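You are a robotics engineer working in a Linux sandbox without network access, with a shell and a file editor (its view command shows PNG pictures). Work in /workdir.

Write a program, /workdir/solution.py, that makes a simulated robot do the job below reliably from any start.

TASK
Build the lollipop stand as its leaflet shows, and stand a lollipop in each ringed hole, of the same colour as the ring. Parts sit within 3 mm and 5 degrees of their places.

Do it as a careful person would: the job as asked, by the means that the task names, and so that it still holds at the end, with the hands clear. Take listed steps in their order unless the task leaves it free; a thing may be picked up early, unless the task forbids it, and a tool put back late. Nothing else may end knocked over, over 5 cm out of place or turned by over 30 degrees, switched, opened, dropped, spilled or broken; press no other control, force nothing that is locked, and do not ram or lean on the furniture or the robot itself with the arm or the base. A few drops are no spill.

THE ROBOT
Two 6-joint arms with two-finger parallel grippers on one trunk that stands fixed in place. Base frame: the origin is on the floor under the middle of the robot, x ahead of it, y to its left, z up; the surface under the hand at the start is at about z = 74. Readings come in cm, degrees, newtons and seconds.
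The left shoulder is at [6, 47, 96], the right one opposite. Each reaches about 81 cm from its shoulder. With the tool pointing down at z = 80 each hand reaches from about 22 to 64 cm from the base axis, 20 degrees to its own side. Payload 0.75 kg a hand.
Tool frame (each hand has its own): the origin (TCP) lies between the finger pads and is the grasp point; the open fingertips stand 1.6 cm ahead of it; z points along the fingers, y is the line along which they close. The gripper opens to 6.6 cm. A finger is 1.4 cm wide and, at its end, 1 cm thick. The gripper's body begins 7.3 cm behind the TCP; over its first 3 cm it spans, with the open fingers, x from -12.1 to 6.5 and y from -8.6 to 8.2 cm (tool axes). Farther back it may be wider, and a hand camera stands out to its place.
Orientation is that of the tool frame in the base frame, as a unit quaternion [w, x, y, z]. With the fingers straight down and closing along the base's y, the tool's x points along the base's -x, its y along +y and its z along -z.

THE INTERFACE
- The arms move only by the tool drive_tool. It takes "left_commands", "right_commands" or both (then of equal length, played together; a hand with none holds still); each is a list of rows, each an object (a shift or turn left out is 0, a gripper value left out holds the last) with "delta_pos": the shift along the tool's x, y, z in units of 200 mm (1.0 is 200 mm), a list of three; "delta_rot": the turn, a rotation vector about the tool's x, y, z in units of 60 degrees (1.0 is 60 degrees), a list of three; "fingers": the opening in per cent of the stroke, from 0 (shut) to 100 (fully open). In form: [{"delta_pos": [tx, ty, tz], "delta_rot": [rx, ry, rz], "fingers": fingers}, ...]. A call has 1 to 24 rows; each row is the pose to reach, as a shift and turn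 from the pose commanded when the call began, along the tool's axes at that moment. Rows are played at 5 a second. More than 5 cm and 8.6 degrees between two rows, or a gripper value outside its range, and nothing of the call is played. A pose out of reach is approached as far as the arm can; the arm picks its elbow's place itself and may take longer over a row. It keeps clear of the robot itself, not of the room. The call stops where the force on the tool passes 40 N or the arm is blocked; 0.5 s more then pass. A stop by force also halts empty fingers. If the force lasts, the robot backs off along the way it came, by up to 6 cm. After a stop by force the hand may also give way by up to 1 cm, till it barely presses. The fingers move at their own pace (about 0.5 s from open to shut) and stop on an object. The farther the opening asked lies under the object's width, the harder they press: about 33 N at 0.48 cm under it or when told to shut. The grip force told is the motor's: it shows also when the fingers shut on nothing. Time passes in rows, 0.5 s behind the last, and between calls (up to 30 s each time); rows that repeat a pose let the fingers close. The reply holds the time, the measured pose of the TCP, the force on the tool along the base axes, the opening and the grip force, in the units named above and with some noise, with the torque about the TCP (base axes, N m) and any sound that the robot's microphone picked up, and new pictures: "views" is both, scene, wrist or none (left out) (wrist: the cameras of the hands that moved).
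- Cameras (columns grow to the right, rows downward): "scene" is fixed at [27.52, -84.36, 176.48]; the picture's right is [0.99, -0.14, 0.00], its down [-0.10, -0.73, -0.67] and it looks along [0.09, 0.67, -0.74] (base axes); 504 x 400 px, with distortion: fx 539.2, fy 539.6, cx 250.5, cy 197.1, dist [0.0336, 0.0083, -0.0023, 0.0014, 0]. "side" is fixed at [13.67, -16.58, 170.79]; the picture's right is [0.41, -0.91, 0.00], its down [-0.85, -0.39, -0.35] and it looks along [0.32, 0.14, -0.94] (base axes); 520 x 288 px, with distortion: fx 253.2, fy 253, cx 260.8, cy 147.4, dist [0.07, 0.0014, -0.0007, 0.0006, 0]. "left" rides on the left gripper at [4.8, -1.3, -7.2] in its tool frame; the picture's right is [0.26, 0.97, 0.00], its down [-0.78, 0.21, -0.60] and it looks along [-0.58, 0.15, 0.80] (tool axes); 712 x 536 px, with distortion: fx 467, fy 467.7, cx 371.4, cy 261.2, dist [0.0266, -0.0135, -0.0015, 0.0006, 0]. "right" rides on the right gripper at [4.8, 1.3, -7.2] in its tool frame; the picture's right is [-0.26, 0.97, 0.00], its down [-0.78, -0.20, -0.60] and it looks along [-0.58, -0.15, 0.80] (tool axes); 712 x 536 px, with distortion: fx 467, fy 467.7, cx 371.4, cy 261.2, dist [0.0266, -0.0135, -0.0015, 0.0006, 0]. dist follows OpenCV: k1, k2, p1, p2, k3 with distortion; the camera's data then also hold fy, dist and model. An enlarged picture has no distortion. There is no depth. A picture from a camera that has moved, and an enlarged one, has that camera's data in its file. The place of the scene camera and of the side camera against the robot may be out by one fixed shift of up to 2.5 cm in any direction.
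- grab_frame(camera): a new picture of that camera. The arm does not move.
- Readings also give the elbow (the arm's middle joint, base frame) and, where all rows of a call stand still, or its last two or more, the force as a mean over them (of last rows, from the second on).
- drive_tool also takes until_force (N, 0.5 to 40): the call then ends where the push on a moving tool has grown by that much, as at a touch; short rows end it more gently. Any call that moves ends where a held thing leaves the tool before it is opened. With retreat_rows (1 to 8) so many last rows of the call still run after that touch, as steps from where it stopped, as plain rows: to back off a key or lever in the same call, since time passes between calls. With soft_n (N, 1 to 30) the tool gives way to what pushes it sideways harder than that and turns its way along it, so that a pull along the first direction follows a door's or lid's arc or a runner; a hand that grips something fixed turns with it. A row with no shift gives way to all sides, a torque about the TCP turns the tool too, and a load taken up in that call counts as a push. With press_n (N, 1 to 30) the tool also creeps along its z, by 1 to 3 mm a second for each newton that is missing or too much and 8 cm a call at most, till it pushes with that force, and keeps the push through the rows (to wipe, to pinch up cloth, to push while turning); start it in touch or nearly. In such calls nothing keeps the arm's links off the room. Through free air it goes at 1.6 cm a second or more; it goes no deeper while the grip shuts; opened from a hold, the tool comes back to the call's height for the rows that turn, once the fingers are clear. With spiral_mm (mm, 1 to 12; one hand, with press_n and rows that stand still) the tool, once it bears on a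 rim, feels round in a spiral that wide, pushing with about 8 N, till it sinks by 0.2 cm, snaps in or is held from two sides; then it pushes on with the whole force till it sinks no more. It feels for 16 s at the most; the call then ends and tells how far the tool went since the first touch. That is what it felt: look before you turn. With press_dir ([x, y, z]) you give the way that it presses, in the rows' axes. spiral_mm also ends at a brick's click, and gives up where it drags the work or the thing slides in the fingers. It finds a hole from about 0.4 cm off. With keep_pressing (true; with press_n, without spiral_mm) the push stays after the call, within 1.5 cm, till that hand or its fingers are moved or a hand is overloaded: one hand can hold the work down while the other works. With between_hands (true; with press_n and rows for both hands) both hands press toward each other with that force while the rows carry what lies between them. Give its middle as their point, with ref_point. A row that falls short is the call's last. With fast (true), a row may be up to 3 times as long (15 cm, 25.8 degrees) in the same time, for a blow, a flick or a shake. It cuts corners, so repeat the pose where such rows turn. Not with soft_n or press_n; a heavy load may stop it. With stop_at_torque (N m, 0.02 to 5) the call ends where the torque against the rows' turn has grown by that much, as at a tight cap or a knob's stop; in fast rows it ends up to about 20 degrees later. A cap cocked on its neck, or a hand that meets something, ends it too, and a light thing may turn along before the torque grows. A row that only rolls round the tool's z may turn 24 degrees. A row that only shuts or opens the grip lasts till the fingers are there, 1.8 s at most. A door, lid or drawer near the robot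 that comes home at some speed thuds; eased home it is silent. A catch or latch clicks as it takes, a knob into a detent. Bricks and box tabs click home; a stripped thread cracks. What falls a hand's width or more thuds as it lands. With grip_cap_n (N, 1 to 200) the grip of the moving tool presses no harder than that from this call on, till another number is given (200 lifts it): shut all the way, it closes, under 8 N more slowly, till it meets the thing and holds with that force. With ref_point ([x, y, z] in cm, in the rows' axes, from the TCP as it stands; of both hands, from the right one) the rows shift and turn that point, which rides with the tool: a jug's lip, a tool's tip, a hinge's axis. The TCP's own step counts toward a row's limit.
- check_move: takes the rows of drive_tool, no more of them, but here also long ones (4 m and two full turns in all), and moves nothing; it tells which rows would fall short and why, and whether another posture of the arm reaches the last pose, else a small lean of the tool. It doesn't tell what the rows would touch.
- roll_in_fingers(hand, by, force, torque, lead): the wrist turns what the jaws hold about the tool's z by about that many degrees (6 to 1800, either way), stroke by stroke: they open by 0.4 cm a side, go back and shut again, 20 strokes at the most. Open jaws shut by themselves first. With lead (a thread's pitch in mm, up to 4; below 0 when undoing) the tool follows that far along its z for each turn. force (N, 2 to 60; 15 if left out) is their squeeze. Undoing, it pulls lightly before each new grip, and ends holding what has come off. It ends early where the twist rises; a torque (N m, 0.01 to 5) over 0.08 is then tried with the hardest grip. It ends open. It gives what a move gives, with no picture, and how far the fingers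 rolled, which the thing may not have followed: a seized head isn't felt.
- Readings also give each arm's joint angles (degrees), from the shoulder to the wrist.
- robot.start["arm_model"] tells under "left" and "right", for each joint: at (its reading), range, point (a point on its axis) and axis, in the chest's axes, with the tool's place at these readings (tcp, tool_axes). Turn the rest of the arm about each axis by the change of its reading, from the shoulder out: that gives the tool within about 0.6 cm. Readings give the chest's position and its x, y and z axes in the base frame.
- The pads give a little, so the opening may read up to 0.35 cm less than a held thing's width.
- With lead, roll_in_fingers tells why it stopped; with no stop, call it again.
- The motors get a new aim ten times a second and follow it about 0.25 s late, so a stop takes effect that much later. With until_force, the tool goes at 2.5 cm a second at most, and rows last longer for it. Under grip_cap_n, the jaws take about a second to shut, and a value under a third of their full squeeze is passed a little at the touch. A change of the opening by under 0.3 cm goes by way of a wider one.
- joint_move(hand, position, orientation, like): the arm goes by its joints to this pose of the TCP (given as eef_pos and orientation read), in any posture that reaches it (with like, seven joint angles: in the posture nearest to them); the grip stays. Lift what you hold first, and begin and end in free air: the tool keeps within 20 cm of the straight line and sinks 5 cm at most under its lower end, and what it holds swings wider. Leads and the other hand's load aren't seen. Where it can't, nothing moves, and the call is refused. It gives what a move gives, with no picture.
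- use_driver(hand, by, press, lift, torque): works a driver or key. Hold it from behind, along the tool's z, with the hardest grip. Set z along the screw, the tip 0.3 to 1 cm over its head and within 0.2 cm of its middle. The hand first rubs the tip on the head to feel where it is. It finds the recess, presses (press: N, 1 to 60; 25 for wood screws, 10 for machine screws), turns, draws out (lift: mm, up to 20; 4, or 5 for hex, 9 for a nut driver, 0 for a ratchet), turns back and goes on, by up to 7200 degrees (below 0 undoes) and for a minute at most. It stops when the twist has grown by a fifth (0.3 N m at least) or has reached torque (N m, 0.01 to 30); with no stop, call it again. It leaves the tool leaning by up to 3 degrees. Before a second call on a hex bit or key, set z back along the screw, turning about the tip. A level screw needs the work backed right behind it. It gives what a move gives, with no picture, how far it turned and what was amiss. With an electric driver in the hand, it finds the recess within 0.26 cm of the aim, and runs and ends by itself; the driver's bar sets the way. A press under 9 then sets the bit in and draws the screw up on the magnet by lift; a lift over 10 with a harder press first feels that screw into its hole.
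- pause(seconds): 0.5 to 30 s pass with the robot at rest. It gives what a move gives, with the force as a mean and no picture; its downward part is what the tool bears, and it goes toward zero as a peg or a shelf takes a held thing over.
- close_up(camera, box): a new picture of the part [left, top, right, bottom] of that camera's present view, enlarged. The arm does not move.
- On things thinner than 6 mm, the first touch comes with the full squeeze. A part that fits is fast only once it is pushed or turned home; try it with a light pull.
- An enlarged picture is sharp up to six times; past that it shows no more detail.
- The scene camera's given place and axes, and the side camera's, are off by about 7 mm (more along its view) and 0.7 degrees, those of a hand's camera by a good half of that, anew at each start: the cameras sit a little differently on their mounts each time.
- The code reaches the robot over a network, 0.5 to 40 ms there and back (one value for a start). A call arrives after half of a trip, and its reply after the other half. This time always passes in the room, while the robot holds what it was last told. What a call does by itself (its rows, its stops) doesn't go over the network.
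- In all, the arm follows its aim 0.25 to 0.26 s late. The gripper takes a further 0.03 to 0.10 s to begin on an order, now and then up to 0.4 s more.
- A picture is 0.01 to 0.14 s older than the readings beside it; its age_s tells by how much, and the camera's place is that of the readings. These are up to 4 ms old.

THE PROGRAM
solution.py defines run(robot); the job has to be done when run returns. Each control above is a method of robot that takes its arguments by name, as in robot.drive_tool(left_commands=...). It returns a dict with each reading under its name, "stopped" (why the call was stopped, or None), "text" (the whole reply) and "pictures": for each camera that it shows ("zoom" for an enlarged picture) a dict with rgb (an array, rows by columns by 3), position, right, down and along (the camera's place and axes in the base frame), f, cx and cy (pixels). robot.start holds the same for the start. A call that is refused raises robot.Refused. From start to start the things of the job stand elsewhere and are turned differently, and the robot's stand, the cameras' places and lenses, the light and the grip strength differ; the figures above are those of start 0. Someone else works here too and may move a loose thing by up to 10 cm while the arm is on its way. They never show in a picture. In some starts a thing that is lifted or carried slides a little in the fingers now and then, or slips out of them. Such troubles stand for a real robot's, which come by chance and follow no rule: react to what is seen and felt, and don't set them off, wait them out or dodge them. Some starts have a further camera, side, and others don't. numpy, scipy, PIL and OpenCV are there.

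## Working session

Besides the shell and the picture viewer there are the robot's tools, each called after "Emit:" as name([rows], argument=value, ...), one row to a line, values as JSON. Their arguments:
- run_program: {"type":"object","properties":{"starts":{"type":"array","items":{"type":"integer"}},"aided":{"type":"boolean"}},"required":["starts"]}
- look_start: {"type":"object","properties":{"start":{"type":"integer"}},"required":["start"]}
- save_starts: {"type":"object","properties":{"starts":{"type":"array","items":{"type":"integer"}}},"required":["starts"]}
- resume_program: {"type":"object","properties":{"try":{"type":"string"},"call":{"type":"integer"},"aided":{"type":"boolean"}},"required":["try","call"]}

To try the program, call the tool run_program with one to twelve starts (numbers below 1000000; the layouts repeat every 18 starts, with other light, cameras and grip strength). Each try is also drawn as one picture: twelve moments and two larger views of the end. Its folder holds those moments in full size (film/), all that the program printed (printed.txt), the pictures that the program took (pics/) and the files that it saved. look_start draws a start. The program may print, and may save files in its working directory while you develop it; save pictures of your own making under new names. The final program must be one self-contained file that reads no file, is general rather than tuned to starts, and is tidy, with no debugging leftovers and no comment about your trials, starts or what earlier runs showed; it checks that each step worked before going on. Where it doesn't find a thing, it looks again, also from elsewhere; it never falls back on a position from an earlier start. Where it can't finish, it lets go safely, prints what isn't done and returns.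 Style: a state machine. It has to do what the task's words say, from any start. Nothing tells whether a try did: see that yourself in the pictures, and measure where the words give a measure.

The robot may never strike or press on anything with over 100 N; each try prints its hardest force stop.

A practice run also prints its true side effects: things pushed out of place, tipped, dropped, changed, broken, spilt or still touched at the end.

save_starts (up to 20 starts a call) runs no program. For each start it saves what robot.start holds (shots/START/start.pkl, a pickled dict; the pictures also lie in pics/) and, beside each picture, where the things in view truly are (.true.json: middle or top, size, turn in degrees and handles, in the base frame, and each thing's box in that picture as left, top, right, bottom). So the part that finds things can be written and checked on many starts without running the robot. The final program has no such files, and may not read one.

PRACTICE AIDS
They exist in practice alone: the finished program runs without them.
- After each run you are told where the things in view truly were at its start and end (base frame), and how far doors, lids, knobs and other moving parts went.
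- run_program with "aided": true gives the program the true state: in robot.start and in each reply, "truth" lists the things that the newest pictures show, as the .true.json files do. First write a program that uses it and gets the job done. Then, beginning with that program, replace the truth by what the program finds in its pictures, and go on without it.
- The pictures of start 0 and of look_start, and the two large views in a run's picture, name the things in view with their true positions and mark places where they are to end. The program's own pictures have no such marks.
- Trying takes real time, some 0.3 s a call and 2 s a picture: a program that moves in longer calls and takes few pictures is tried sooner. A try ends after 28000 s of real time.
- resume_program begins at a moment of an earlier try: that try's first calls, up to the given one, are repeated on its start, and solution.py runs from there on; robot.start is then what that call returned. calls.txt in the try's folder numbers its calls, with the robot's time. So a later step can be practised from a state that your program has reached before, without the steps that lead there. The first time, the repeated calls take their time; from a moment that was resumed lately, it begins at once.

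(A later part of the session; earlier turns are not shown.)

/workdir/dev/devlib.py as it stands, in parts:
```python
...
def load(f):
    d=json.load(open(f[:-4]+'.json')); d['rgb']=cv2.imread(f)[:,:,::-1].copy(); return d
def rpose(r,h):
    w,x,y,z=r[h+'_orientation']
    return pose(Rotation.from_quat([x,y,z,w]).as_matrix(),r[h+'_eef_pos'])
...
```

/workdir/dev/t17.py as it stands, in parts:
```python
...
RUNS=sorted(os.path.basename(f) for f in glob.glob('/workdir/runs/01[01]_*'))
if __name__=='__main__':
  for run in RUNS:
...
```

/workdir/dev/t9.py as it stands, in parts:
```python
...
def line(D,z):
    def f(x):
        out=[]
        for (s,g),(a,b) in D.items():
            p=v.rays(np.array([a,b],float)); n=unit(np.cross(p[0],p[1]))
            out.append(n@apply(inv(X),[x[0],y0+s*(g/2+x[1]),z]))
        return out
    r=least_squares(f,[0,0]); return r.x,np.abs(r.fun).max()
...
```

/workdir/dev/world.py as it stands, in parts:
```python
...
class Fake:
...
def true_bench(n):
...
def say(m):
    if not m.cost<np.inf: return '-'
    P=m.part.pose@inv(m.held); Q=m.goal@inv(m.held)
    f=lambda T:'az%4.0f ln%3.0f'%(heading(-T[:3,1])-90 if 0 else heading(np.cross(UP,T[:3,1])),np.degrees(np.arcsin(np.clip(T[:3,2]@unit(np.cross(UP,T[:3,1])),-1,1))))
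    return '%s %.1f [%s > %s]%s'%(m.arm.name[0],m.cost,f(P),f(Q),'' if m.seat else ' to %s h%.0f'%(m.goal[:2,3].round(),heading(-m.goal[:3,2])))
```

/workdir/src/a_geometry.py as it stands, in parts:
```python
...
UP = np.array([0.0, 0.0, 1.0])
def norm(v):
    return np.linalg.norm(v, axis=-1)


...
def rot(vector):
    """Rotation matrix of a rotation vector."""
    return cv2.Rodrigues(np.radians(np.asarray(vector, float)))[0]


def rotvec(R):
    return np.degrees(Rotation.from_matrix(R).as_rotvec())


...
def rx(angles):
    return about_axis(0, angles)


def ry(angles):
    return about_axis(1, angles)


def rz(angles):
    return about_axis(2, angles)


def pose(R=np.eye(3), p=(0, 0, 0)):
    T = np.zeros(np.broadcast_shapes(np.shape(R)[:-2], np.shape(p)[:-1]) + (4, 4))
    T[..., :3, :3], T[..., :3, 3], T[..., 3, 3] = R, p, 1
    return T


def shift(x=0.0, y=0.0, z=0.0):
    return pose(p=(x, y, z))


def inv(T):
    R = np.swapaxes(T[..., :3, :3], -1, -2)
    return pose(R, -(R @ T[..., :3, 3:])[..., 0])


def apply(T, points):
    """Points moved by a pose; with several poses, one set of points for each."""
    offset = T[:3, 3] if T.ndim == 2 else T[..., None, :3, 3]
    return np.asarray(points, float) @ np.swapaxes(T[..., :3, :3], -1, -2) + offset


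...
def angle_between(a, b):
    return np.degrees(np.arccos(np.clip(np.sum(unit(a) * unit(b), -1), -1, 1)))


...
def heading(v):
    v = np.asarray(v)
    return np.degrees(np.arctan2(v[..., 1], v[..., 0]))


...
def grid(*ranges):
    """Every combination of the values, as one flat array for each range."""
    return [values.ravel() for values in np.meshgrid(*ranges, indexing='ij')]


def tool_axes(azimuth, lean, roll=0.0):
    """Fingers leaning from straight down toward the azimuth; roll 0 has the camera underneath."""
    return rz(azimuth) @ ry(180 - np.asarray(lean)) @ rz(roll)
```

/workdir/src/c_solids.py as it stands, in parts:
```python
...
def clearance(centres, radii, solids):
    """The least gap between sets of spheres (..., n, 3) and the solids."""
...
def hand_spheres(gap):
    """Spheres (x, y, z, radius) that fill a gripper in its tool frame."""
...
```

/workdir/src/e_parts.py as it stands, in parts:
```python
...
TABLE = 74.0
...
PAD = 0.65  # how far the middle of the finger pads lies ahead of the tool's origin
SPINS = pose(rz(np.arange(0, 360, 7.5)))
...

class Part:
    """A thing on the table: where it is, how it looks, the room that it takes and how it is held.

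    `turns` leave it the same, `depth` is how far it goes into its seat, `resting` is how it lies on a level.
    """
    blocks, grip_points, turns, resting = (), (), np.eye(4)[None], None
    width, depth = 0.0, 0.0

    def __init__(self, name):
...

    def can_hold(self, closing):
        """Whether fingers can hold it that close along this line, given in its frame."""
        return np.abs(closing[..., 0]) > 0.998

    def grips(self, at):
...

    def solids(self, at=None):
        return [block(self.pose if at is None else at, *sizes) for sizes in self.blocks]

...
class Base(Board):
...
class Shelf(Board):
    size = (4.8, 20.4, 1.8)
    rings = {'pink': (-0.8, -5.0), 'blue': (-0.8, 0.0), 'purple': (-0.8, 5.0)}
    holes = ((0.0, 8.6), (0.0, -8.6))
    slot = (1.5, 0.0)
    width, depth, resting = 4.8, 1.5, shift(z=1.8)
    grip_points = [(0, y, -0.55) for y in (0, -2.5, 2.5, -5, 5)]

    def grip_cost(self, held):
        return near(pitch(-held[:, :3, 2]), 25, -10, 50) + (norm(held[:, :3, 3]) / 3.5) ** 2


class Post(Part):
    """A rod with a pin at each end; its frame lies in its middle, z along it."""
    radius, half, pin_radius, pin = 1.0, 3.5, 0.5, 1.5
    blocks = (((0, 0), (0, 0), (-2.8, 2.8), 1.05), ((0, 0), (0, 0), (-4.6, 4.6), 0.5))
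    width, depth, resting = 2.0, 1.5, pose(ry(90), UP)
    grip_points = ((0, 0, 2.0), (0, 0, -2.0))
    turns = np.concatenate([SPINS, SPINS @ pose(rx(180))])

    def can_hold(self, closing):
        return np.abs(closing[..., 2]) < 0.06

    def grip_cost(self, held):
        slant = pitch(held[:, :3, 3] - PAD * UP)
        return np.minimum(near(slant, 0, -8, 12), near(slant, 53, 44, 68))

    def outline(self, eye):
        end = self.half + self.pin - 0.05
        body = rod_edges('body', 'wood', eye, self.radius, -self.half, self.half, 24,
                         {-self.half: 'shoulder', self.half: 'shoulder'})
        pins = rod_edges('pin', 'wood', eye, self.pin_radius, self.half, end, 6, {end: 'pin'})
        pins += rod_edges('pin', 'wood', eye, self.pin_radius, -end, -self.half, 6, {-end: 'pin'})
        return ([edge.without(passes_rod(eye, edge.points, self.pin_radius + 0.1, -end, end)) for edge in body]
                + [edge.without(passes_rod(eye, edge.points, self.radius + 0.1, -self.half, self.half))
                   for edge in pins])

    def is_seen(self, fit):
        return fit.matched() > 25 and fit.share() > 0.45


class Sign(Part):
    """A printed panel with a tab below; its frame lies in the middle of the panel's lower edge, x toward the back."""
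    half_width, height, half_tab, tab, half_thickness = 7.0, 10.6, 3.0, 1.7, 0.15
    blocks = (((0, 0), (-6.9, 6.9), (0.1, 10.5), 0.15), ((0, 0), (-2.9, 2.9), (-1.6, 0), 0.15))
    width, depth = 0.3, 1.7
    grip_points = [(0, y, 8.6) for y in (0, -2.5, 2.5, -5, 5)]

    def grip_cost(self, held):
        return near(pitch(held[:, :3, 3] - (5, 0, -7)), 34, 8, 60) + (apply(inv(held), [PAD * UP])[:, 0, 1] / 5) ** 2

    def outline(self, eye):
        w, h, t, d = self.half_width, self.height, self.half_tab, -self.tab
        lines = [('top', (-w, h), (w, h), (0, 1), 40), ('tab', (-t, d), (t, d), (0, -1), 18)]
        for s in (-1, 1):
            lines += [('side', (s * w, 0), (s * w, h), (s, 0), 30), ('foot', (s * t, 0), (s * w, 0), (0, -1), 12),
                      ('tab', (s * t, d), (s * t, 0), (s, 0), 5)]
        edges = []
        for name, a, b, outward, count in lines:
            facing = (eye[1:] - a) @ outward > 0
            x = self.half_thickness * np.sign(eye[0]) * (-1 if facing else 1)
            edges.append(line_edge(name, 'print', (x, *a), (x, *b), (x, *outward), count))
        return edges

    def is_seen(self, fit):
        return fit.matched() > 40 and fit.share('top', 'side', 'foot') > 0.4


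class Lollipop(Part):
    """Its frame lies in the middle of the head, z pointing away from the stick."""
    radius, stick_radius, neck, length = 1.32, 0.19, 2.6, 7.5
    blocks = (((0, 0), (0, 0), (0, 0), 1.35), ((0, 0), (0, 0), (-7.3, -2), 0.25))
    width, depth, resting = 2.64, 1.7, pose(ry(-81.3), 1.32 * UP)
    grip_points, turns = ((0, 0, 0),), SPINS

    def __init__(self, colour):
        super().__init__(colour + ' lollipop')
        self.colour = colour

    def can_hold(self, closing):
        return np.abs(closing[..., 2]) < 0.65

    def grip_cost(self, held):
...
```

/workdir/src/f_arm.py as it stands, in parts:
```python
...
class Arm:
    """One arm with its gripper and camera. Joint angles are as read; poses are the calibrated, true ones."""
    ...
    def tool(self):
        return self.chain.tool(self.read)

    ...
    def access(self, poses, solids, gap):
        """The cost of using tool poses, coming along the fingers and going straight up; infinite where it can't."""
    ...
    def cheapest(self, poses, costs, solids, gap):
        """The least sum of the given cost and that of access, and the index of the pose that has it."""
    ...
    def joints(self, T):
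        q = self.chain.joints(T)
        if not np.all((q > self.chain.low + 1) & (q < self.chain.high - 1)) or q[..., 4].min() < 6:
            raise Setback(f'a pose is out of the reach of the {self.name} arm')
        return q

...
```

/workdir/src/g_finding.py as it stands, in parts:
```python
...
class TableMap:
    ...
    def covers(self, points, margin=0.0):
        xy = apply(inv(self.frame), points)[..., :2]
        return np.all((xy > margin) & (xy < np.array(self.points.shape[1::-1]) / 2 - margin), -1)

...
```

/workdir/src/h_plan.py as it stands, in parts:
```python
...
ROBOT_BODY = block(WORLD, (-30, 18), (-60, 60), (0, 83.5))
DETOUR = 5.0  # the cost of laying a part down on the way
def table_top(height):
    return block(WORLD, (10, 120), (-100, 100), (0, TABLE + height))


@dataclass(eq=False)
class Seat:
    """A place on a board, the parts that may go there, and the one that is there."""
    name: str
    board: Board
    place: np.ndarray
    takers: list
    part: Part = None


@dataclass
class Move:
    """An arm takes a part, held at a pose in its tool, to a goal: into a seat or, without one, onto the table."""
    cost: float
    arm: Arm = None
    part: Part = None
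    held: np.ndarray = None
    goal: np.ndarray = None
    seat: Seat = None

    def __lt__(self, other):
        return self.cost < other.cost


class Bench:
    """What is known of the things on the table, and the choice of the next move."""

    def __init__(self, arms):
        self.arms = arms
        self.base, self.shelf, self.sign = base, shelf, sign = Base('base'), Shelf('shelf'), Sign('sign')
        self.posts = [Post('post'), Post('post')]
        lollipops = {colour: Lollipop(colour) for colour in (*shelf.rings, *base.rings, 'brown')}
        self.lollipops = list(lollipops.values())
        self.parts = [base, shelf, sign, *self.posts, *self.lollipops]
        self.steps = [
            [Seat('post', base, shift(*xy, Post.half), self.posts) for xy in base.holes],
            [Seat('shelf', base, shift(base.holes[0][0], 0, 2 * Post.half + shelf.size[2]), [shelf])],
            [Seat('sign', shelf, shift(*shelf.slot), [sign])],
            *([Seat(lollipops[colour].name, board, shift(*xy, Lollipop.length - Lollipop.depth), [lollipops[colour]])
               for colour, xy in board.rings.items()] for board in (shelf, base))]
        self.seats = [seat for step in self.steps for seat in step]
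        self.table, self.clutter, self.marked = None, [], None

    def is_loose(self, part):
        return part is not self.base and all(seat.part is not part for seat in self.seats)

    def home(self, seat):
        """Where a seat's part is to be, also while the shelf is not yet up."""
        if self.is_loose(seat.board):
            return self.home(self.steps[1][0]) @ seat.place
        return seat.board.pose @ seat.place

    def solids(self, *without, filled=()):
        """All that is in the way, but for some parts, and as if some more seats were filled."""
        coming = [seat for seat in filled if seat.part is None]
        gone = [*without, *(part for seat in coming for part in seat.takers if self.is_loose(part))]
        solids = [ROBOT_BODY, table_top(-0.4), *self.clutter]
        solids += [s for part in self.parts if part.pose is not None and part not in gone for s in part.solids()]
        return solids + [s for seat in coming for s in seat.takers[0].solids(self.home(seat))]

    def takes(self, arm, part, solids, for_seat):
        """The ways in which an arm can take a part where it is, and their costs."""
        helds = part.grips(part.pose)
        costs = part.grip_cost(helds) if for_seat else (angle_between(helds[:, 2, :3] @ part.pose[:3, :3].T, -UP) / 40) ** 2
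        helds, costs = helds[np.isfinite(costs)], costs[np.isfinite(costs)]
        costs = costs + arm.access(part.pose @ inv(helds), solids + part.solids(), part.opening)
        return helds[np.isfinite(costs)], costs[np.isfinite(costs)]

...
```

```bash
cd /workdir && python3 - <<'E'
p='src/e_parts.py'; s=open(p).read()
a=s.index('class Part:'); b=s.index('    def solids(self, at=None)')
s=s[:a]+'''@dataclass
class Hold:
    """Where the pads take a part, its width there, how far they open for it, and how far they may be askew."""
    points: list
    width: float
    opening: float
    cost: float = 0.0
    skew: float = 3.5
    for_seat: bool = True


class Part:
    """A thing on the table: where it is, how it looks, the room that it takes and how it is held.

    `turns` leave it the same, `depth` is how far it goes into its seat, `resting` is how it lies on a level.
    """
    blocks, holds, turns, depth, resting = (), (), np.eye(4)[None], 0.0, None

    def __init__(self, name):
        self.name, self.pose = name, None

    def skew(self, closing):
        """How far a closing line, given in the part's frame, is from square to its faces."""
        return 90 - np.abs(90 - angle_between(closing, (1, 0, 0)))

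    def grips(self, at, hold):
        """Its poses in the tool frame for all the ways to take it with a level closing line."""
        level_axis = at[:3, np.argmin(np.abs(at[2, :2]))]
        R = tool_axes(*grid(heading(level_axis) + np.arange(0, 360, 10), np.arange(-42, 76, 3), [180]))
        R = np.swapaxes(R, 1, 2) @ at[:3, :3]
        R = R[self.skew(R[:, 1]) < hold.skew]
        return np.concatenate([pose(R, PAD * UP - R @ point) for point in np.array(hold.points)])

'''+s[b:]
s=s.replace('''    width, depth, resting = 4.8, 1.5, shift(z=1.8)
    grip_points = [(0, y, -0.55) for y in (0, -2.5, 2.5, -5, 5)]
''','''    depth, resting = 1.5, shift(z=1.8)
    holds = [Hold([(0, y, -0.55) for y in (0, -2.5, 2.5, -5, 5)], 4.8, opening, cost)
             for opening, cost in ((6.4, 0), (5.5, 1.5))]
''')
s=s.replace('''    width, depth, resting = 2.0, 1.5, pose(ry(90), UP)
    grip_points = ((0, 0, 2.0), (0, 0, -2.0))
    turns = np.concatenate([SPINS, SPINS @ pose(rx(180))])

    def can_hold(self, closing):
        return np.abs(closing[..., 2]) < 0.06
''','''    depth, resting, turns = 1.5, pose(ry(90), UP), np.concatenate([SPINS, SPINS @ pose(rx(180))])
    holds = [Hold([(0, 0, 2.0), (0, 0, -2.0)], 2.0, opening, cost) for opening, cost in ((3.7, 0), (2.7, 1.5))]
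''')
s=s.replace('class Post(Part):','''class Rod(Part):
    """A part that is round about its z axis."""
    turns = SPINS

    def skew(self, closing):
        return np.abs(90 - angle_between(closing, UP))


class Post(Rod):''').replace('class Lollipop(Part):','class Lollipop(Rod):')
s=s.replace('''    width, depth = 0.3, 1.7
    grip_points = [(0, y, 8.6) for y in (0, -2.5, 2.5, -5, 5)]
''','''    depth, holds = 1.7, [Hold([(0, y, 8.6) for y in (0, -2.5, 2.5, -5, 5)], 0.3, 2.6)]
''')
s=s.replace('''    width, depth, resting = 2.64, 1.7, pose(ry(-81.3), 1.32 * UP)
    grip_points, turns = ((0, 0, 0),), SPINS
''','''    depth, resting = 1.7, pose(ry(-81.3), 1.32 * UP)
    holds = [Hold([(0, 0, 0)], 2.64, 4.3, 0, 42), Hold([(0, 0, 0)], 2.64, 3.3, 1.5, 42),
             Hold([(0.3, 0, -3.5), (0.5, 0, -4.6)], 0.38, 1.5, 2.5, for_seat=False)]
''')
s=s.replace('''    def can_hold(self, closing):
        return np.abs(closing[..., 2]) < 0.65

''','')
open(p,'w').write(s)

p='src/h_plan.py'; s=open(p).read()
a=s.index('@dataclass\nclass Move'); b=s.index('class Bench')
s=s[:a]+'''@dataclass
class Take:
    """The ways in which an arm can take a part by a hold: the part's poses in the tool, and their costs."""
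    arm: Arm
    part: Part
    hold: Hold
    helds: np.ndarray
    costs: np.ndarray

    def only(self, rows):
        return Take(self.arm, self.part, self.hold, self.helds[rows], self.costs[rows])


@dataclass(order=True)
class Move:
    """An arm takes a part, held at a pose in its tool, to a goal: into a seat or, without one, onto the table."""
    cost: float
    arm: Arm = field(default=None, compare=False)
    part: Part = field(default=None, compare=False)
    hold: Hold = field(default=None, compare=False)
    held: np.ndarray = field(default=None, compare=False)
    goal: np.ndarray = field(default=None, compare=False)
    seat: Seat = field(default=None, compare=False)


NO_MOVE = Move(np.inf)


def is_above_table(tools, gap):
    spheres = hand_spheres(gap)
    return np.min(apply(tools, spheres[:, :3])[..., 2] - spheres[:, 3], -1) > TABLE - 0.3


'''+s[b:]
a=s.index('    def takes(self')
s=s[:a]+'''    def takes(self, part, solids, for_seat):
        """How each arm can take a part from where it is, by each of its holds."""
        for hold, arm in itertools.product(part.holds, self.arms):
            if hold.for_seat or not for_seat:
                helds = part.grips(part.pose, hold)
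                lean = angle_between(helds[:, 2, :3] @ part.pose[:3, :3].T, -UP)
                take = Take(arm, part, hold, helds, hold.cost + (part.grip_cost(helds) if for_seat else (lean / 40) ** 2))
                take = take.only(np.isfinite(take.costs))
                take.costs += arm.access(part.pose @ inv(take.helds), solids + part.solids(), hold.opening)
                if np.isfinite(take.costs).any():
                    yield take.only(np.isfinite(take.costs))

    def setting(self, take, seat, solids):
        """The best of these ways to hold a part, for bringing it into its seat."""
        goals = self.home(seat) @ take.part.turns
        costs = take.costs[:, None] + np.zeros(len(goals))
        cost, (i, j) = take.arm.cheapest(goals @ inv(take.helds)[:, None], costs,
                                         solids + take.part.solids(goals[0]), take.hold.release)
        return Move(cost, take.arm, take.part, take.hold, take.helds[i], goals[j], seat)

    def laying(self, take, spots, spot_costs):
        """The best of these ways to hold a part, for laying it down on one of the spots."""
        part = take.part
        tools = shift(z=TABLE) @ part.resting @ part.turns @ inv(take.helds)[:, None]
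        tilts = np.abs(tools[..., 2, 1]) + (tools[..., 2, 2] > -0.3)
        pairs = np.arange(len(tools)), np.argmin(tilts, 1)
        rows = np.flatnonzero((tilts[pairs] < 0.1) & is_above_table(tools[pairs], take.hold.release))
        rows = rows[np.argsort(take.costs[rows])[:60]]
        if not len(rows) or not len(spots):
            return NO_MOVE
        goals = spots[:, None] @ part.turns[pairs[1][rows]]
        cost, (i, j) = take.arm.cheapest(goals @ inv(take.helds[rows]), spot_costs[:, None] + take.costs[rows],
                                         self.solids(part), take.hold.release)
        return Move(cost + DETOUR, take.arm, part, take.hold, take.helds[rows[j]], goals[i, j])

    def spots(self, part):
        """Poses in which a part could lie on bare table, and what the lack of room around each costs."""
        points = self.table.points[6:-6:5, 6:-6:5].reshape(-1, 1, 3)
        spots = (pose(rz(np.arange(0, 360, 20)), points) @ part.resting).reshape(-1, 4, 4)
        spheres = part.spheres()
        centres = apply(spots, spheres[:, :3])
        room = clearance(centres, spheres[:, 3], self.things(part) + [self.marked])
        good = (room > 1.5) & self.table.covers(centres, 2).all(1)
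        away = norm(spots[good, :2, 3] - self.base.pose[:2, 3]) / 40
        return spots[good], np.clip(4 - room[good], 0, 4) ** 2 / 8 + away ** 2

    def onward(self, part, seat, spots, solids):
        """For each spot, the cost of taking a part from there into its seat."""
        rest, hold = shift(z=TABLE) @ part.resting, part.holds[0]
        helds = part.grips(rest, hold)
        costs = np.where(is_above_table(rest @ inv(helds), hold.opening), part.grip_cost(helds), np.inf)
        best = np.full(len(spots), np.inf)
        for arm in self.arms:
            take = Take(arm, part, hold, helds, costs)
            for move in sorted(self.setting(take.only([i]), seat, solids) for i in np.argsort(costs)[:12])[:3]:
                if move < NO_MOVE:
                    best = np.minimum(best, move.cost + arm.access(spots @ inv(move.held), solids, hold.opening))
        return best

    def direct(self, part, seat, filled=()):
        """The best move of a part straight into its seat, once some more seats are filled."""
        solids = self.solids(part, filled=filled)
        return min((self.setting(take, seat, solids) for take in self.takes(part, solids, True)), default=NO_MOVE)

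    def staged(self, part, seat, filled=()):
        """The best move that lays a part where it can be taken well for its seat, once some more seats are filled."""
        if part.resting is None:
            return NO_MOVE
        spots, costs = self.spots(part)
        costs = costs + self.onward(part, seat, spots, self.solids(part, filled=filled))
        good = np.isfinite(costs)
        return min((self.laying(take, spots[good], costs[good]) for take in self.takes(part, self.solids(part), False)),
                   default=NO_MOVE)

    def best(self, part, seat, filled=()):
        move = self.direct(part, seat, filled)
        return move if move.cost < DETOUR else min(move, self.staged(part, seat, filled))

    def next_move(self):
        """The next move in the leaflet's order. Lollipops that the stand would shut in are first laid out."""
        empty = [seat for seat in self.seats if seat.part is None]
        stand = [seat for seat in empty if seat.takers[0] not in self.lollipops]
        for seat in empty[len(stand):] if stand else ():
            part = seat.takers[0]
            if part.pose is not None and part not in self.within_reach:
                takes = self.takes(part, self.solids(part, filled=stand), False)
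                if min((take.costs.min() for take in takes), default=np.inf) > 1.5 or self.is_behind(part):
                    move = self.staged(part, seat, stand)
                    if move < NO_MOVE:
                        self.within_reach.add(part)
                        return move
                else:
                    self.within_reach.add(part)
        step = next(step for step in self.steps if empty[0] in step)
        moves = (min(self.best(part, seat) for part in seat.takers if self.is_loose(part))
                 for seat in step if seat.part is None)
        return next((move for move in moves if move < NO_MOVE), NO_MOVE)

    def is_behind(self, part):
        x, y, _ = apply(inv(self.base.pose), part.pose[:3, 3])
        return x > 0 and abs(y) < Base.size[1] / 2 + 5
'''
s=s.replace('''        """All that is in the way, but for some parts, and as if some more seats were filled."""
''','''        return [ROBOT_BODY, table_top(-0.4), *self.things(*without, filled=filled)]

    def things(self, *without, filled=()):
        """All that is on the table, but for some parts, and as if some more seats were filled."""
''').replace('''        solids = [ROBOT_BODY, table_top(-0.4), *self.clutter]
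        solids += [s for part in self.parts if part.pose is not None and part not in gone for s in part.solids()]
        return solids + [s for seat in coming for s in seat.takers[0].solids(self.home(seat))]
''','''        solids = [s for part in self.parts if part.pose is not None and part not in gone for s in part.solids()]
        return self.clutter + solids + [s for seat in coming for s in seat.takers[0].solids(self.home(seat))]
''').replace('''        self.table, self.clutter, self.marked = None, [], None
''','''        self.table, self.clutter, self.marked = None, [], None
        self.within_reach = set()
''')
open(p,'w').write(s)
p='src/e_parts.py'; s=open(p).read()
s=s.replace('''    for_seat: bool = True

''','''    for_seat: bool = True

    @property
    def release(self):
        return self.width + 1.1

''')
open(p,'w').write(s)
E
cd dev; cat > t23.py <<'E'
from world import *
def dry(b,verbose=True):
    out=[]
    for k in range(30):
        if all(s.part for s in b.seats): break
        t0=time.time(); m=b.next_move()
        if not m<NO_MOVE: print('   STUCK',[s.name for s in b.seats if not s.part]); break
        if verbose: print('  %-16s'%m.part.name,m.part.pose[:2,3].round(),say(m),'h%d'%m.part.holds.index(m.hold),'%.1fs'%(time.time()-t0))
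        out.append(m.part.name[:3]+('' if m.seat else '*')+m.arm.name[0]+'%.0f'%m.cost)
        m.part.pose=m.goal
        if m.seat: m.seat.part=m.part
    print(' '.join(out))
if __name__=='__main__':
  for n in map(int,sys.argv[1:]):
    b=true_bench(n); print('==',n,b.base.pose[:2,3],end=' '); dry(b,len(sys.argv)<4)
E
python3 t23.py 4; (python3 t23.py 0 1 2 3 5 6 7 8 > /tmp/a.txt & python3 t23.py 9 10 11 12 13 14 15 16 17 >/tmp/b.txt; wait); cat /tmp/a.txt /tmp/b.txt
```

```text
== 4 [41.8 -3.5]   orange lollipop  [53.  7.] l 8.1 [az-170 ln-30 > az 100 ln-30] to [62. 30.] h-40 h0 1.7s
  green lollipop   [ 55. -15.] r 6.9 [az -30 ln 18 > az 150 ln 18] to [ 52. -28.] h-60 h0 1.2s
  post             [ 36. -22.] r 0.6 [az -60 ln 54 > az  23 ln 54] h0 2.2s
  post             [ 34. -28.] r 0.5 [az -90 ln  0 > az  97 ln  0] h0 5.1s
  shelf            [29. -5.] r 0.9 [az  81 ln 15 > az  90 ln 15] h0 0.3s
  sign             [ 43. -29.] r 0.6 [az  66 ln 36 > az  90 ln 36] h0 0.1s
  pink lollipop    [46. 13.] l 1.7 [az  60 ln -6 > az -15 ln 59] h0 0.1s
  blue lollipop    [32. 26.] l 6.9 [az  55 ln-12 > az 160 ln-12] to [29. -2.] h120 h0 1.5s
  blue lollipop    [29. -2.] r 0.5 [az -60 ln-24 > az  -0 ln 57] h0 0.3s
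  purple lollipop  [59. 24.] l 6.0 [az -51 ln 12 > az  60 ln 12] to [29.  2.] h-120 h0 1.5s
  purple lollipop  [29.  2.] l 0.5 [az  60 ln-24 > az  -0 ln 57] h0 0.2s
  orange lollipop  [62. 30.] l 0.6 [az 130 ln-24 > az -39 ln 57] h0 0.1s
  green lollipop   [ 52. -28.] r 0.7 [az 110 ln-24 > az -39 ln 57] h0 0.2s
  yellow lollipop  [32. 21.] l 0.7 [az  61 ln 60 > az -35 ln 59] h0 0.3s
  red lollipop     [46. 29.] l 6.0 [az -72 ln -6 > az-140 ln -6] to [29.  2.] h-100 h0 1.0s
  red lollipop     [29.  2.] l 0.6 [az  80 ln-21 > az -38 ln 60] h0 0.2s
ora*l8 gre*r7 posr1 posr1 sher1 sigr1 pinl2 blu*l7 blur1 pur*l6 purl1 oral1 grer1 yell1 red*l6 redl1
== 0 [46.8 -3.5]    STUCK ['green lollipop']
ora*l9 posr1 posr1 sher1 sigr1 pinl1 blul1 purl2 orar1 yell1 red*l6 redl1
== 1 [46.8  1.5] pur*r7 yel*l9 posr2 posr1 shel1 sigr1 pin*l7 pinr1 blul5 purr1 oral0 grel1 yell1 redl3
== 2 [46.8 -8.5]    STUCK ['pink lollipop', 'orange lollipop', 'green lollipop', 'yellow lollipop', 'red lollipop']
posr1 posr1 sher1 sigr1 blu*l7 blur1 purl1
== 3 [41.8 -3.5] pur*l7 gre*r8 posr1 posr1 sher1 sigr1 pinl2 blur6 purl1 orar1 grer1 yell4 redl2
== 5 [46.8  1.5]    STUCK ['purple lollipop', 'orange lollipop', 'green lollipop', 'yellow lollipop', 'red lollipop']
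yel*l7 posr2 posr1 shel1 sigr1 pinl2 blul3
== 6 [46.8  1.5]    STUCK ['red lollipop']
pin*l8 posr2 posr1 sher3 sigr1 pinl1 blul2 pur*l6 purl1 oral1 grel1 yell3
== 7 [46.8  1.5]    STUCK ['green lollipop']
yel*l8 posr2 posr1 sher2 sigr1 pinl1 blul0 pur*l7 purl1 oral3 yelr1 redl2
== 8 [46.8 -8.5] pin*r10 posr1 posr1 sher1 sigr1 pinr1 blul3 pur*r6 purr1 oral2 gre*l7 grer1 yell1 redl1
== 9 [41.8  1.5]    STUCK ['blue lollipop', 'purple lollipop', 'orange lollipop', 'green lollipop', 'yellow lollipop', 'red lollipop']
pin*l8 gre*l8 red*r9 posr1 posr1 shel1 sigr1 pinl1
== 10 [51.8 -3.5]    STUCK ['orange lollipop']
pur*l9 yel*r9 red*l11 posr1 posr1 sher3 sigr3 pinl3 blul1 purl1 grer0 yelr1 redl2
== 11 [46.8 -8.5]    STUCK ['pink lollipop', 'purple lollipop', 'orange lollipop', 'green lollipop', 'yellow lollipop', 'red lollipop']
blu*l14 ora*r11 yel*l10 red*r7 posr1 posr1 sher1 sigr1 blul2
== 12 [46.8  1.5]    STUCK ['green lollipop']
yel*l15 posr2 posr1 shel1 sigr1 pinl1 blul5 purl2 oral2 yell1 redl2
== 13 [46.8 -8.5]    STUCK ['purple lollipop', 'orange lollipop', 'green lollipop', 'yellow lollipop', 'red lollipop']
posr1 posr1 sher1 yel*l8 sigr1 pinr1 blul1
== 14 [46.8 -8.5]    STUCK ['orange lollipop']
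pin*l11 red*l10 posr1 posr1 sher1 sigr1 pinr1 blur1 purl2 grel1 yell4 redl2
== 15 [46.8 -8.5] gre*l12 yel*r7 posr1 posr1 sher1 sigr1 pin*l8 pinr1 blur1 pur*l6 purr1 oral4 grel2 yelr1 redl1
== 16 [46.8 -8.5] pin*l10 pur*r8 gre*r7 yel*l10 posr1 posr1 sher1 sigr1 pinr1 blul1 purr1 oral3 grer1 yell1 redl1
== 17 [46.8 -8.5]    STUCK ['blue lollipop', 'orange lollipop', 'green lollipop', 'yellow lollipop', 'red lollipop']
pin*r8 pur*l11 gre*r11 posr1 posr1 sher1 sigr1 pinr1 purl2
```

```bash
cd /workdir/dev && cat > t25.py <<'E'
from world import *
X=[];Y=[]
for run in sorted(glob.glob('/workdir/runs/011_*')):
    n=int(run.split('start')[1]); R=Fake(n); arms={h:Arm(R,h) for h in('left','right')}
    cmd={h:arms[h].nominal.tool(arms[h].read) for h in arms}
    for k,name,kw,r in pickle.load(open(run+'/log.pkl','rb')):
        if name!='drive_tool': continue
        h='left' if 'left_commands' in kw else 'right'; a=arms[h]; row=kw[h+'_commands'][-1]
        cmd[h]=cmd[h]@pose(rot(np.array(row['delta_rot'])*60),np.array(row['delta_pos'])*20)
        q=a.nominal.joints(rpose(r,h)); qc=a.nominal.joints(cmd[h]); T=a.nominal.tool(q)
        Tj=a.nominal.tool(q+np.eye(6)*1e-3); J=np.c_[(Tj[:,:3,3]-T[:3,3])/100,np.radians(rotvec(Tj[:,:3,:3]@T[:3,:3].T))]/np.radians(1e-3)
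        X.append(qc-q); Y.append(J@np.r_[r[h+'_wrist_force'],r[h+'_torque']])
X=np.array(X);Y=np.array(Y); print(len(X))
for j in range(6):
    A=np.c_[X[:,j],np.ones(len(X))]; c=np.linalg.lstsq(A,Y[:,j],rcond=None)[0]
    print(j,'Nm/deg %.3f off %.2f'%tuple(c),'resid %.3f'%np.std(Y[:,j]-A@c),'std',Y[:,j].std().round(2),'dq',np.percentile(X[:,j],[5,50,95]))
E
python3 t25.py
```

```text
260
0 Nm/deg -0.260 off -0.01 resid 0.401 std 0.41 dq [-0.46  0.01  0.54]
1 Nm/deg -0.137 off 0.00 resid 0.448 std 0.46 dq [-1.36 -0.09  0.66]
2 Nm/deg -0.785 off -0.05 resid 0.799 std 0.92 dq [-1.    0.09  0.91]
3 Nm/deg -0.035 off 0.00 resid 0.141 std 0.14 dq [-1.41 -0.23  0.89]
4 Nm/deg -0.183 off 0.00 resid 0.648 std 0.65 dq [-0.71 -0.15  0.5 ]
5 Nm/deg -0.019 off 0.00 resid 0.034 std 0.04 dq [-0.79  0.02  1.01]
```

```bash
cd /workdir && for r in 004_start0 005_start0 006_start3 007_start2 008_start3 009_start3; do echo $r $(wc -l < runs/$r/printed.txt) $(grep -c -i force runs/$r/solution.py); done; grep -l -i "force" dev/*.py; sed -n 1,57p dev/e5.py | tail -32; tail -30 runs/008_start3/printed.txt | cut -c1-220
```

```text
004_start0 44 1
005_start0 12 0
006_start3 74 1
007_start2 18 0
008_start3 60 1
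009_start3 28 0
dev/e1.py
dev/e3.py
dev/e5.py
dev/t25.py
dev/t5.py
        t=s.r['clock']
        r=s.robot.joint_move(hand=s.h,position=T[:3,3].tolist(),orientation=[w,x,y,z],like=np.insert(q*s.sg,2,0).tolist())
        s.take(r); s.u=q; print('jm dt',r['clock']-t,'u-q',s.u-s.q,r['text'][:150].replace('\n','|'))
    def band(s):
        u0=s.u.copy(); o=[]
        for g in (1,-1):
            s.go(u0-g*1.5); s.play([u0-g*a for a in (1.2,.9,.6,.4,.2,.1,0)]); o.append(s.u-s.q)
        print('band up',o[0],'down',o[1],'mid',(o[0]+o[1])/2)
    def creep(s,goal,n=6):
        G=s.k.tool(goal)
        for i in range(n):
            e=goal-s.q; act=np.abs(e)>[.04,.06,.1,.15,.12,.2]; side=(e>0).astype(int); J=np.arange(6)
            u=np.where(act,goal+s.lead[side,J],s.q+s.lead.mean(0)); q0=s.q.copy()
            s.play([u,u]); mv=(s.q-q0)*np.sign(e)
            s.lead[side,J]=np.where(act,u-s.q+np.where(mv<.05,.08*np.sign(e),0),s.lead[side,J])
            print('  ',i,'err',s.T[:3,3]-G[:3,3],'dq',s.q-goal,'lead',s.lead[0],s.lead[1])
def run(robot):
    np.set_printoptions(precision=2,suppress=True,linewidth=220)
    L,R=A(robot,'left'),A(robot,'right')
    for i in range(4):
        L.take(robot.pause(seconds=.5)); print(L.q,np.array(L.r['left_joint angles'])[DRIVEN]*L.sg,L.T[:3,3])
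    L.band()
    L.jm(L.k.tool(L.u)); L.band()
    R.go(R.k.joints(pose(tool_axes(10,10),(35,-45,105))))
    for az,lean,roll,p in ((0,57,180,(45,0,100)),(-40,57,180,(52,0,100))):
        T=pose(tool_axes(az,lean,roll),p); L.go(L.k.joints(T)); print(L.u)
        L.band()
        for dz in (-1.5,-2,-2.5,-3.5):
            print(' dz',dz); L.creep(L.k.joints(shift(z=dz)@T),5 if dz==-1.5 else 3)
    L.go(L.k.joints(shift(z=5)@T),until_force=0.6)
    print(L.r['text'][:300]); L.u=L.q.copy(); L.band()
    L.jm(L.k.tool(L.u)); L.band()
   0 err [ 0.07 -0.08  1.06] dq [-0.03 -0.59 -0.62 -0.2   0.4   0.13] lead [-0.37 -2.25 -0.51 -0.5  -0.52 -0.78] [ 0.22 -0.48  0.19  0.74  0.39  0.42]
   1 err [ 0.    0.05 -0.3 ] dq [-0.    0.15  0.3   0.78 -0.28  0.  ] lead [-0.37 -2.25 -0.51 -0.5  -0.24 -0.78] [ 0.22 -0.63 -0.11 -0.04  0.39  0.42]
   2 err [-0.14  0.09 -0.19] dq [-0.04 -0.09  0.21 -0.57  0.4   0.18] lead [-0.37 -2.16 -0.72  0.07 -0.24 -0.78] [ 0.22 -0.63 -0.11 -0.04 -0.01  0.42]
   3 err [-0.12  0.03 -0.17] dq [-0.08 -0.02  0.13 -0.21  0.3  -0.13] lead [-0.37 -2.16 -0.85  0.07 -0.55 -0.78] [ 0.22 -0.61 -0.11  0.16 -0.01  0.42]
   4 err [-0.04 -0.02 -0.02] dq [-0.06 -0.    0.02  0.25  0.06 -0.33] lead [-0.37 -2.16 -0.87  0.07 -0.61 -0.78] [ 0.37 -0.61 -0.11 -0.08 -0.01  0.42]
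 dz -2
   0 err [ 0.04 -0.13  0.18] dq [-0.03  0.02 -0.07  0.45 -0.49 -1.05] lead [-0.37 -2.16 -0.87  0.07 -0.12  0.27] [ 0.47 -0.63 -0.04 -0.54 -0.01  0.42]
   1 err [ 0.    0.01 -0.04] dq [-0.03  0.01  0.09  0.65 -0.09  0.02] lead [-0.37 -2.16 -0.87 -0.66 -0.12  0.27] [ 0.47 -0.63 -0.04 -0.54  0.07  0.4 ]
   2 err [-0.14 -0.05 -0.17] dq [ 0.02  0.03  0.06 -1.92  0.07  1.63] lead [-0.37 -2.16 -0.87  1.27 -0.12  0.27] [ 0.47 -0.63 -0.04 -0.54  0.07  0.4 ]
 dz -2.5
   0 err [ 0.03  0.04 -0.11] dq [-0.06  0.11 -0.05  0.99  0.24 -1.07] lead [-0.37 -2.16 -0.87  1.27 -0.36  1.35] [ 0.47 -0.73  0.01 -1.52  0.07  0.4 ]
   1 err [0.12 0.16 0.05] dq [-0.01 -0.06  0.02  1.98  0.29 -0.39] lead [-0.37 -2.1  -0.87 -0.79 -0.73  1.35] [ 0.48 -0.73  0.01 -1.52  0.07  0.78]
   2 err [ 0.07 -0.03  0.14] dq [ 0.02 -0.03  0.04  0.87 -0.41 -0.52] lead [-0.37 -2.1  -0.87 -1.66 -0.33  1.35] [ 0.48 -0.73  0.01 -1.52  0.07  1.39]
 dz -3.5
   0 err [-0.11  0.16  0.15] dq [ 0.04 -0.47  0.47 -0.28  0.02  0.33] lead [-0.37 -2.1  -0.87 -1.66 -0.35  1.02] [ 0.48 -0.27 -0.46 -1.24  0.07  1.39]
   1 err [-0.17  0.16 -0.46] dq [ 0.09 -0.01  0.53 -1.61  0.03  1.23] lead [-0.37 -2.1  -1.48 -1.66 -0.35 -0.29] [ 0.48 -0.25 -0.46  0.45  0.07  1.39]
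   2 err [-0.03  0.03 -0.09] dq [-0.01  0.01  0.05 -0.19  0.12  0.07] lead [-0.37 -2.1  -1.53 -1.66 -0.35 -0.36] [ 0.48 -0.25 -0.46  0.64  0.07  1.39]
STOP stopped in row 1 (left hand): the force on the tool changed by as much as was asked; the commanded pose now lies on the row's line, as far along as the tool got
clock: 65.0
left_eef_pos: [51.92, -0.24, 96.79]
left_orientation: [0.167, 0.827, -0.3, 0.445]
left_wrist_force: [1.3, -1.3, 0.1]
left_torque: [0.05, 0.02, 0.03]
left_finger_gap: 6.58
left_grasp_force: 0.0
left_joint angles: [47.6, 32.4, 0.0, 77.9, -24.9, 14.3, -151.3]
left_elbow: [20.18, 31.33, 117.
band up [ 0.08  0.19  0.23 -1.33  0.14  0.8 ] down [-0.29 -0.86 -0.81 -1.22  0.17  1.05] mid [-0.1  -0.34 -0.29 -1.27  0.16  0.92]
jm dt 0.7000000000000028 u-q [-0.28 -0.84 -0.73  0.56  0.12 -0.2 ] clock: 71.3|left_eef_pos: [51.93, 0.14, 95.27]|left_orientation: [0.163, 0.834, -0.299, 0.434]|left_wrist_force: [-0.8, 0.3, 0.0]|left_torque: [0.02, 
band up [ 0.06 -0.61 -0.33  1.19  0.22 -1.08] down [-0.18 -1.92 -1.18 -0.48 -0.51  0.56] mid [-0.06 -1.27 -0.75  0.36 -0.15 -0.26]
```

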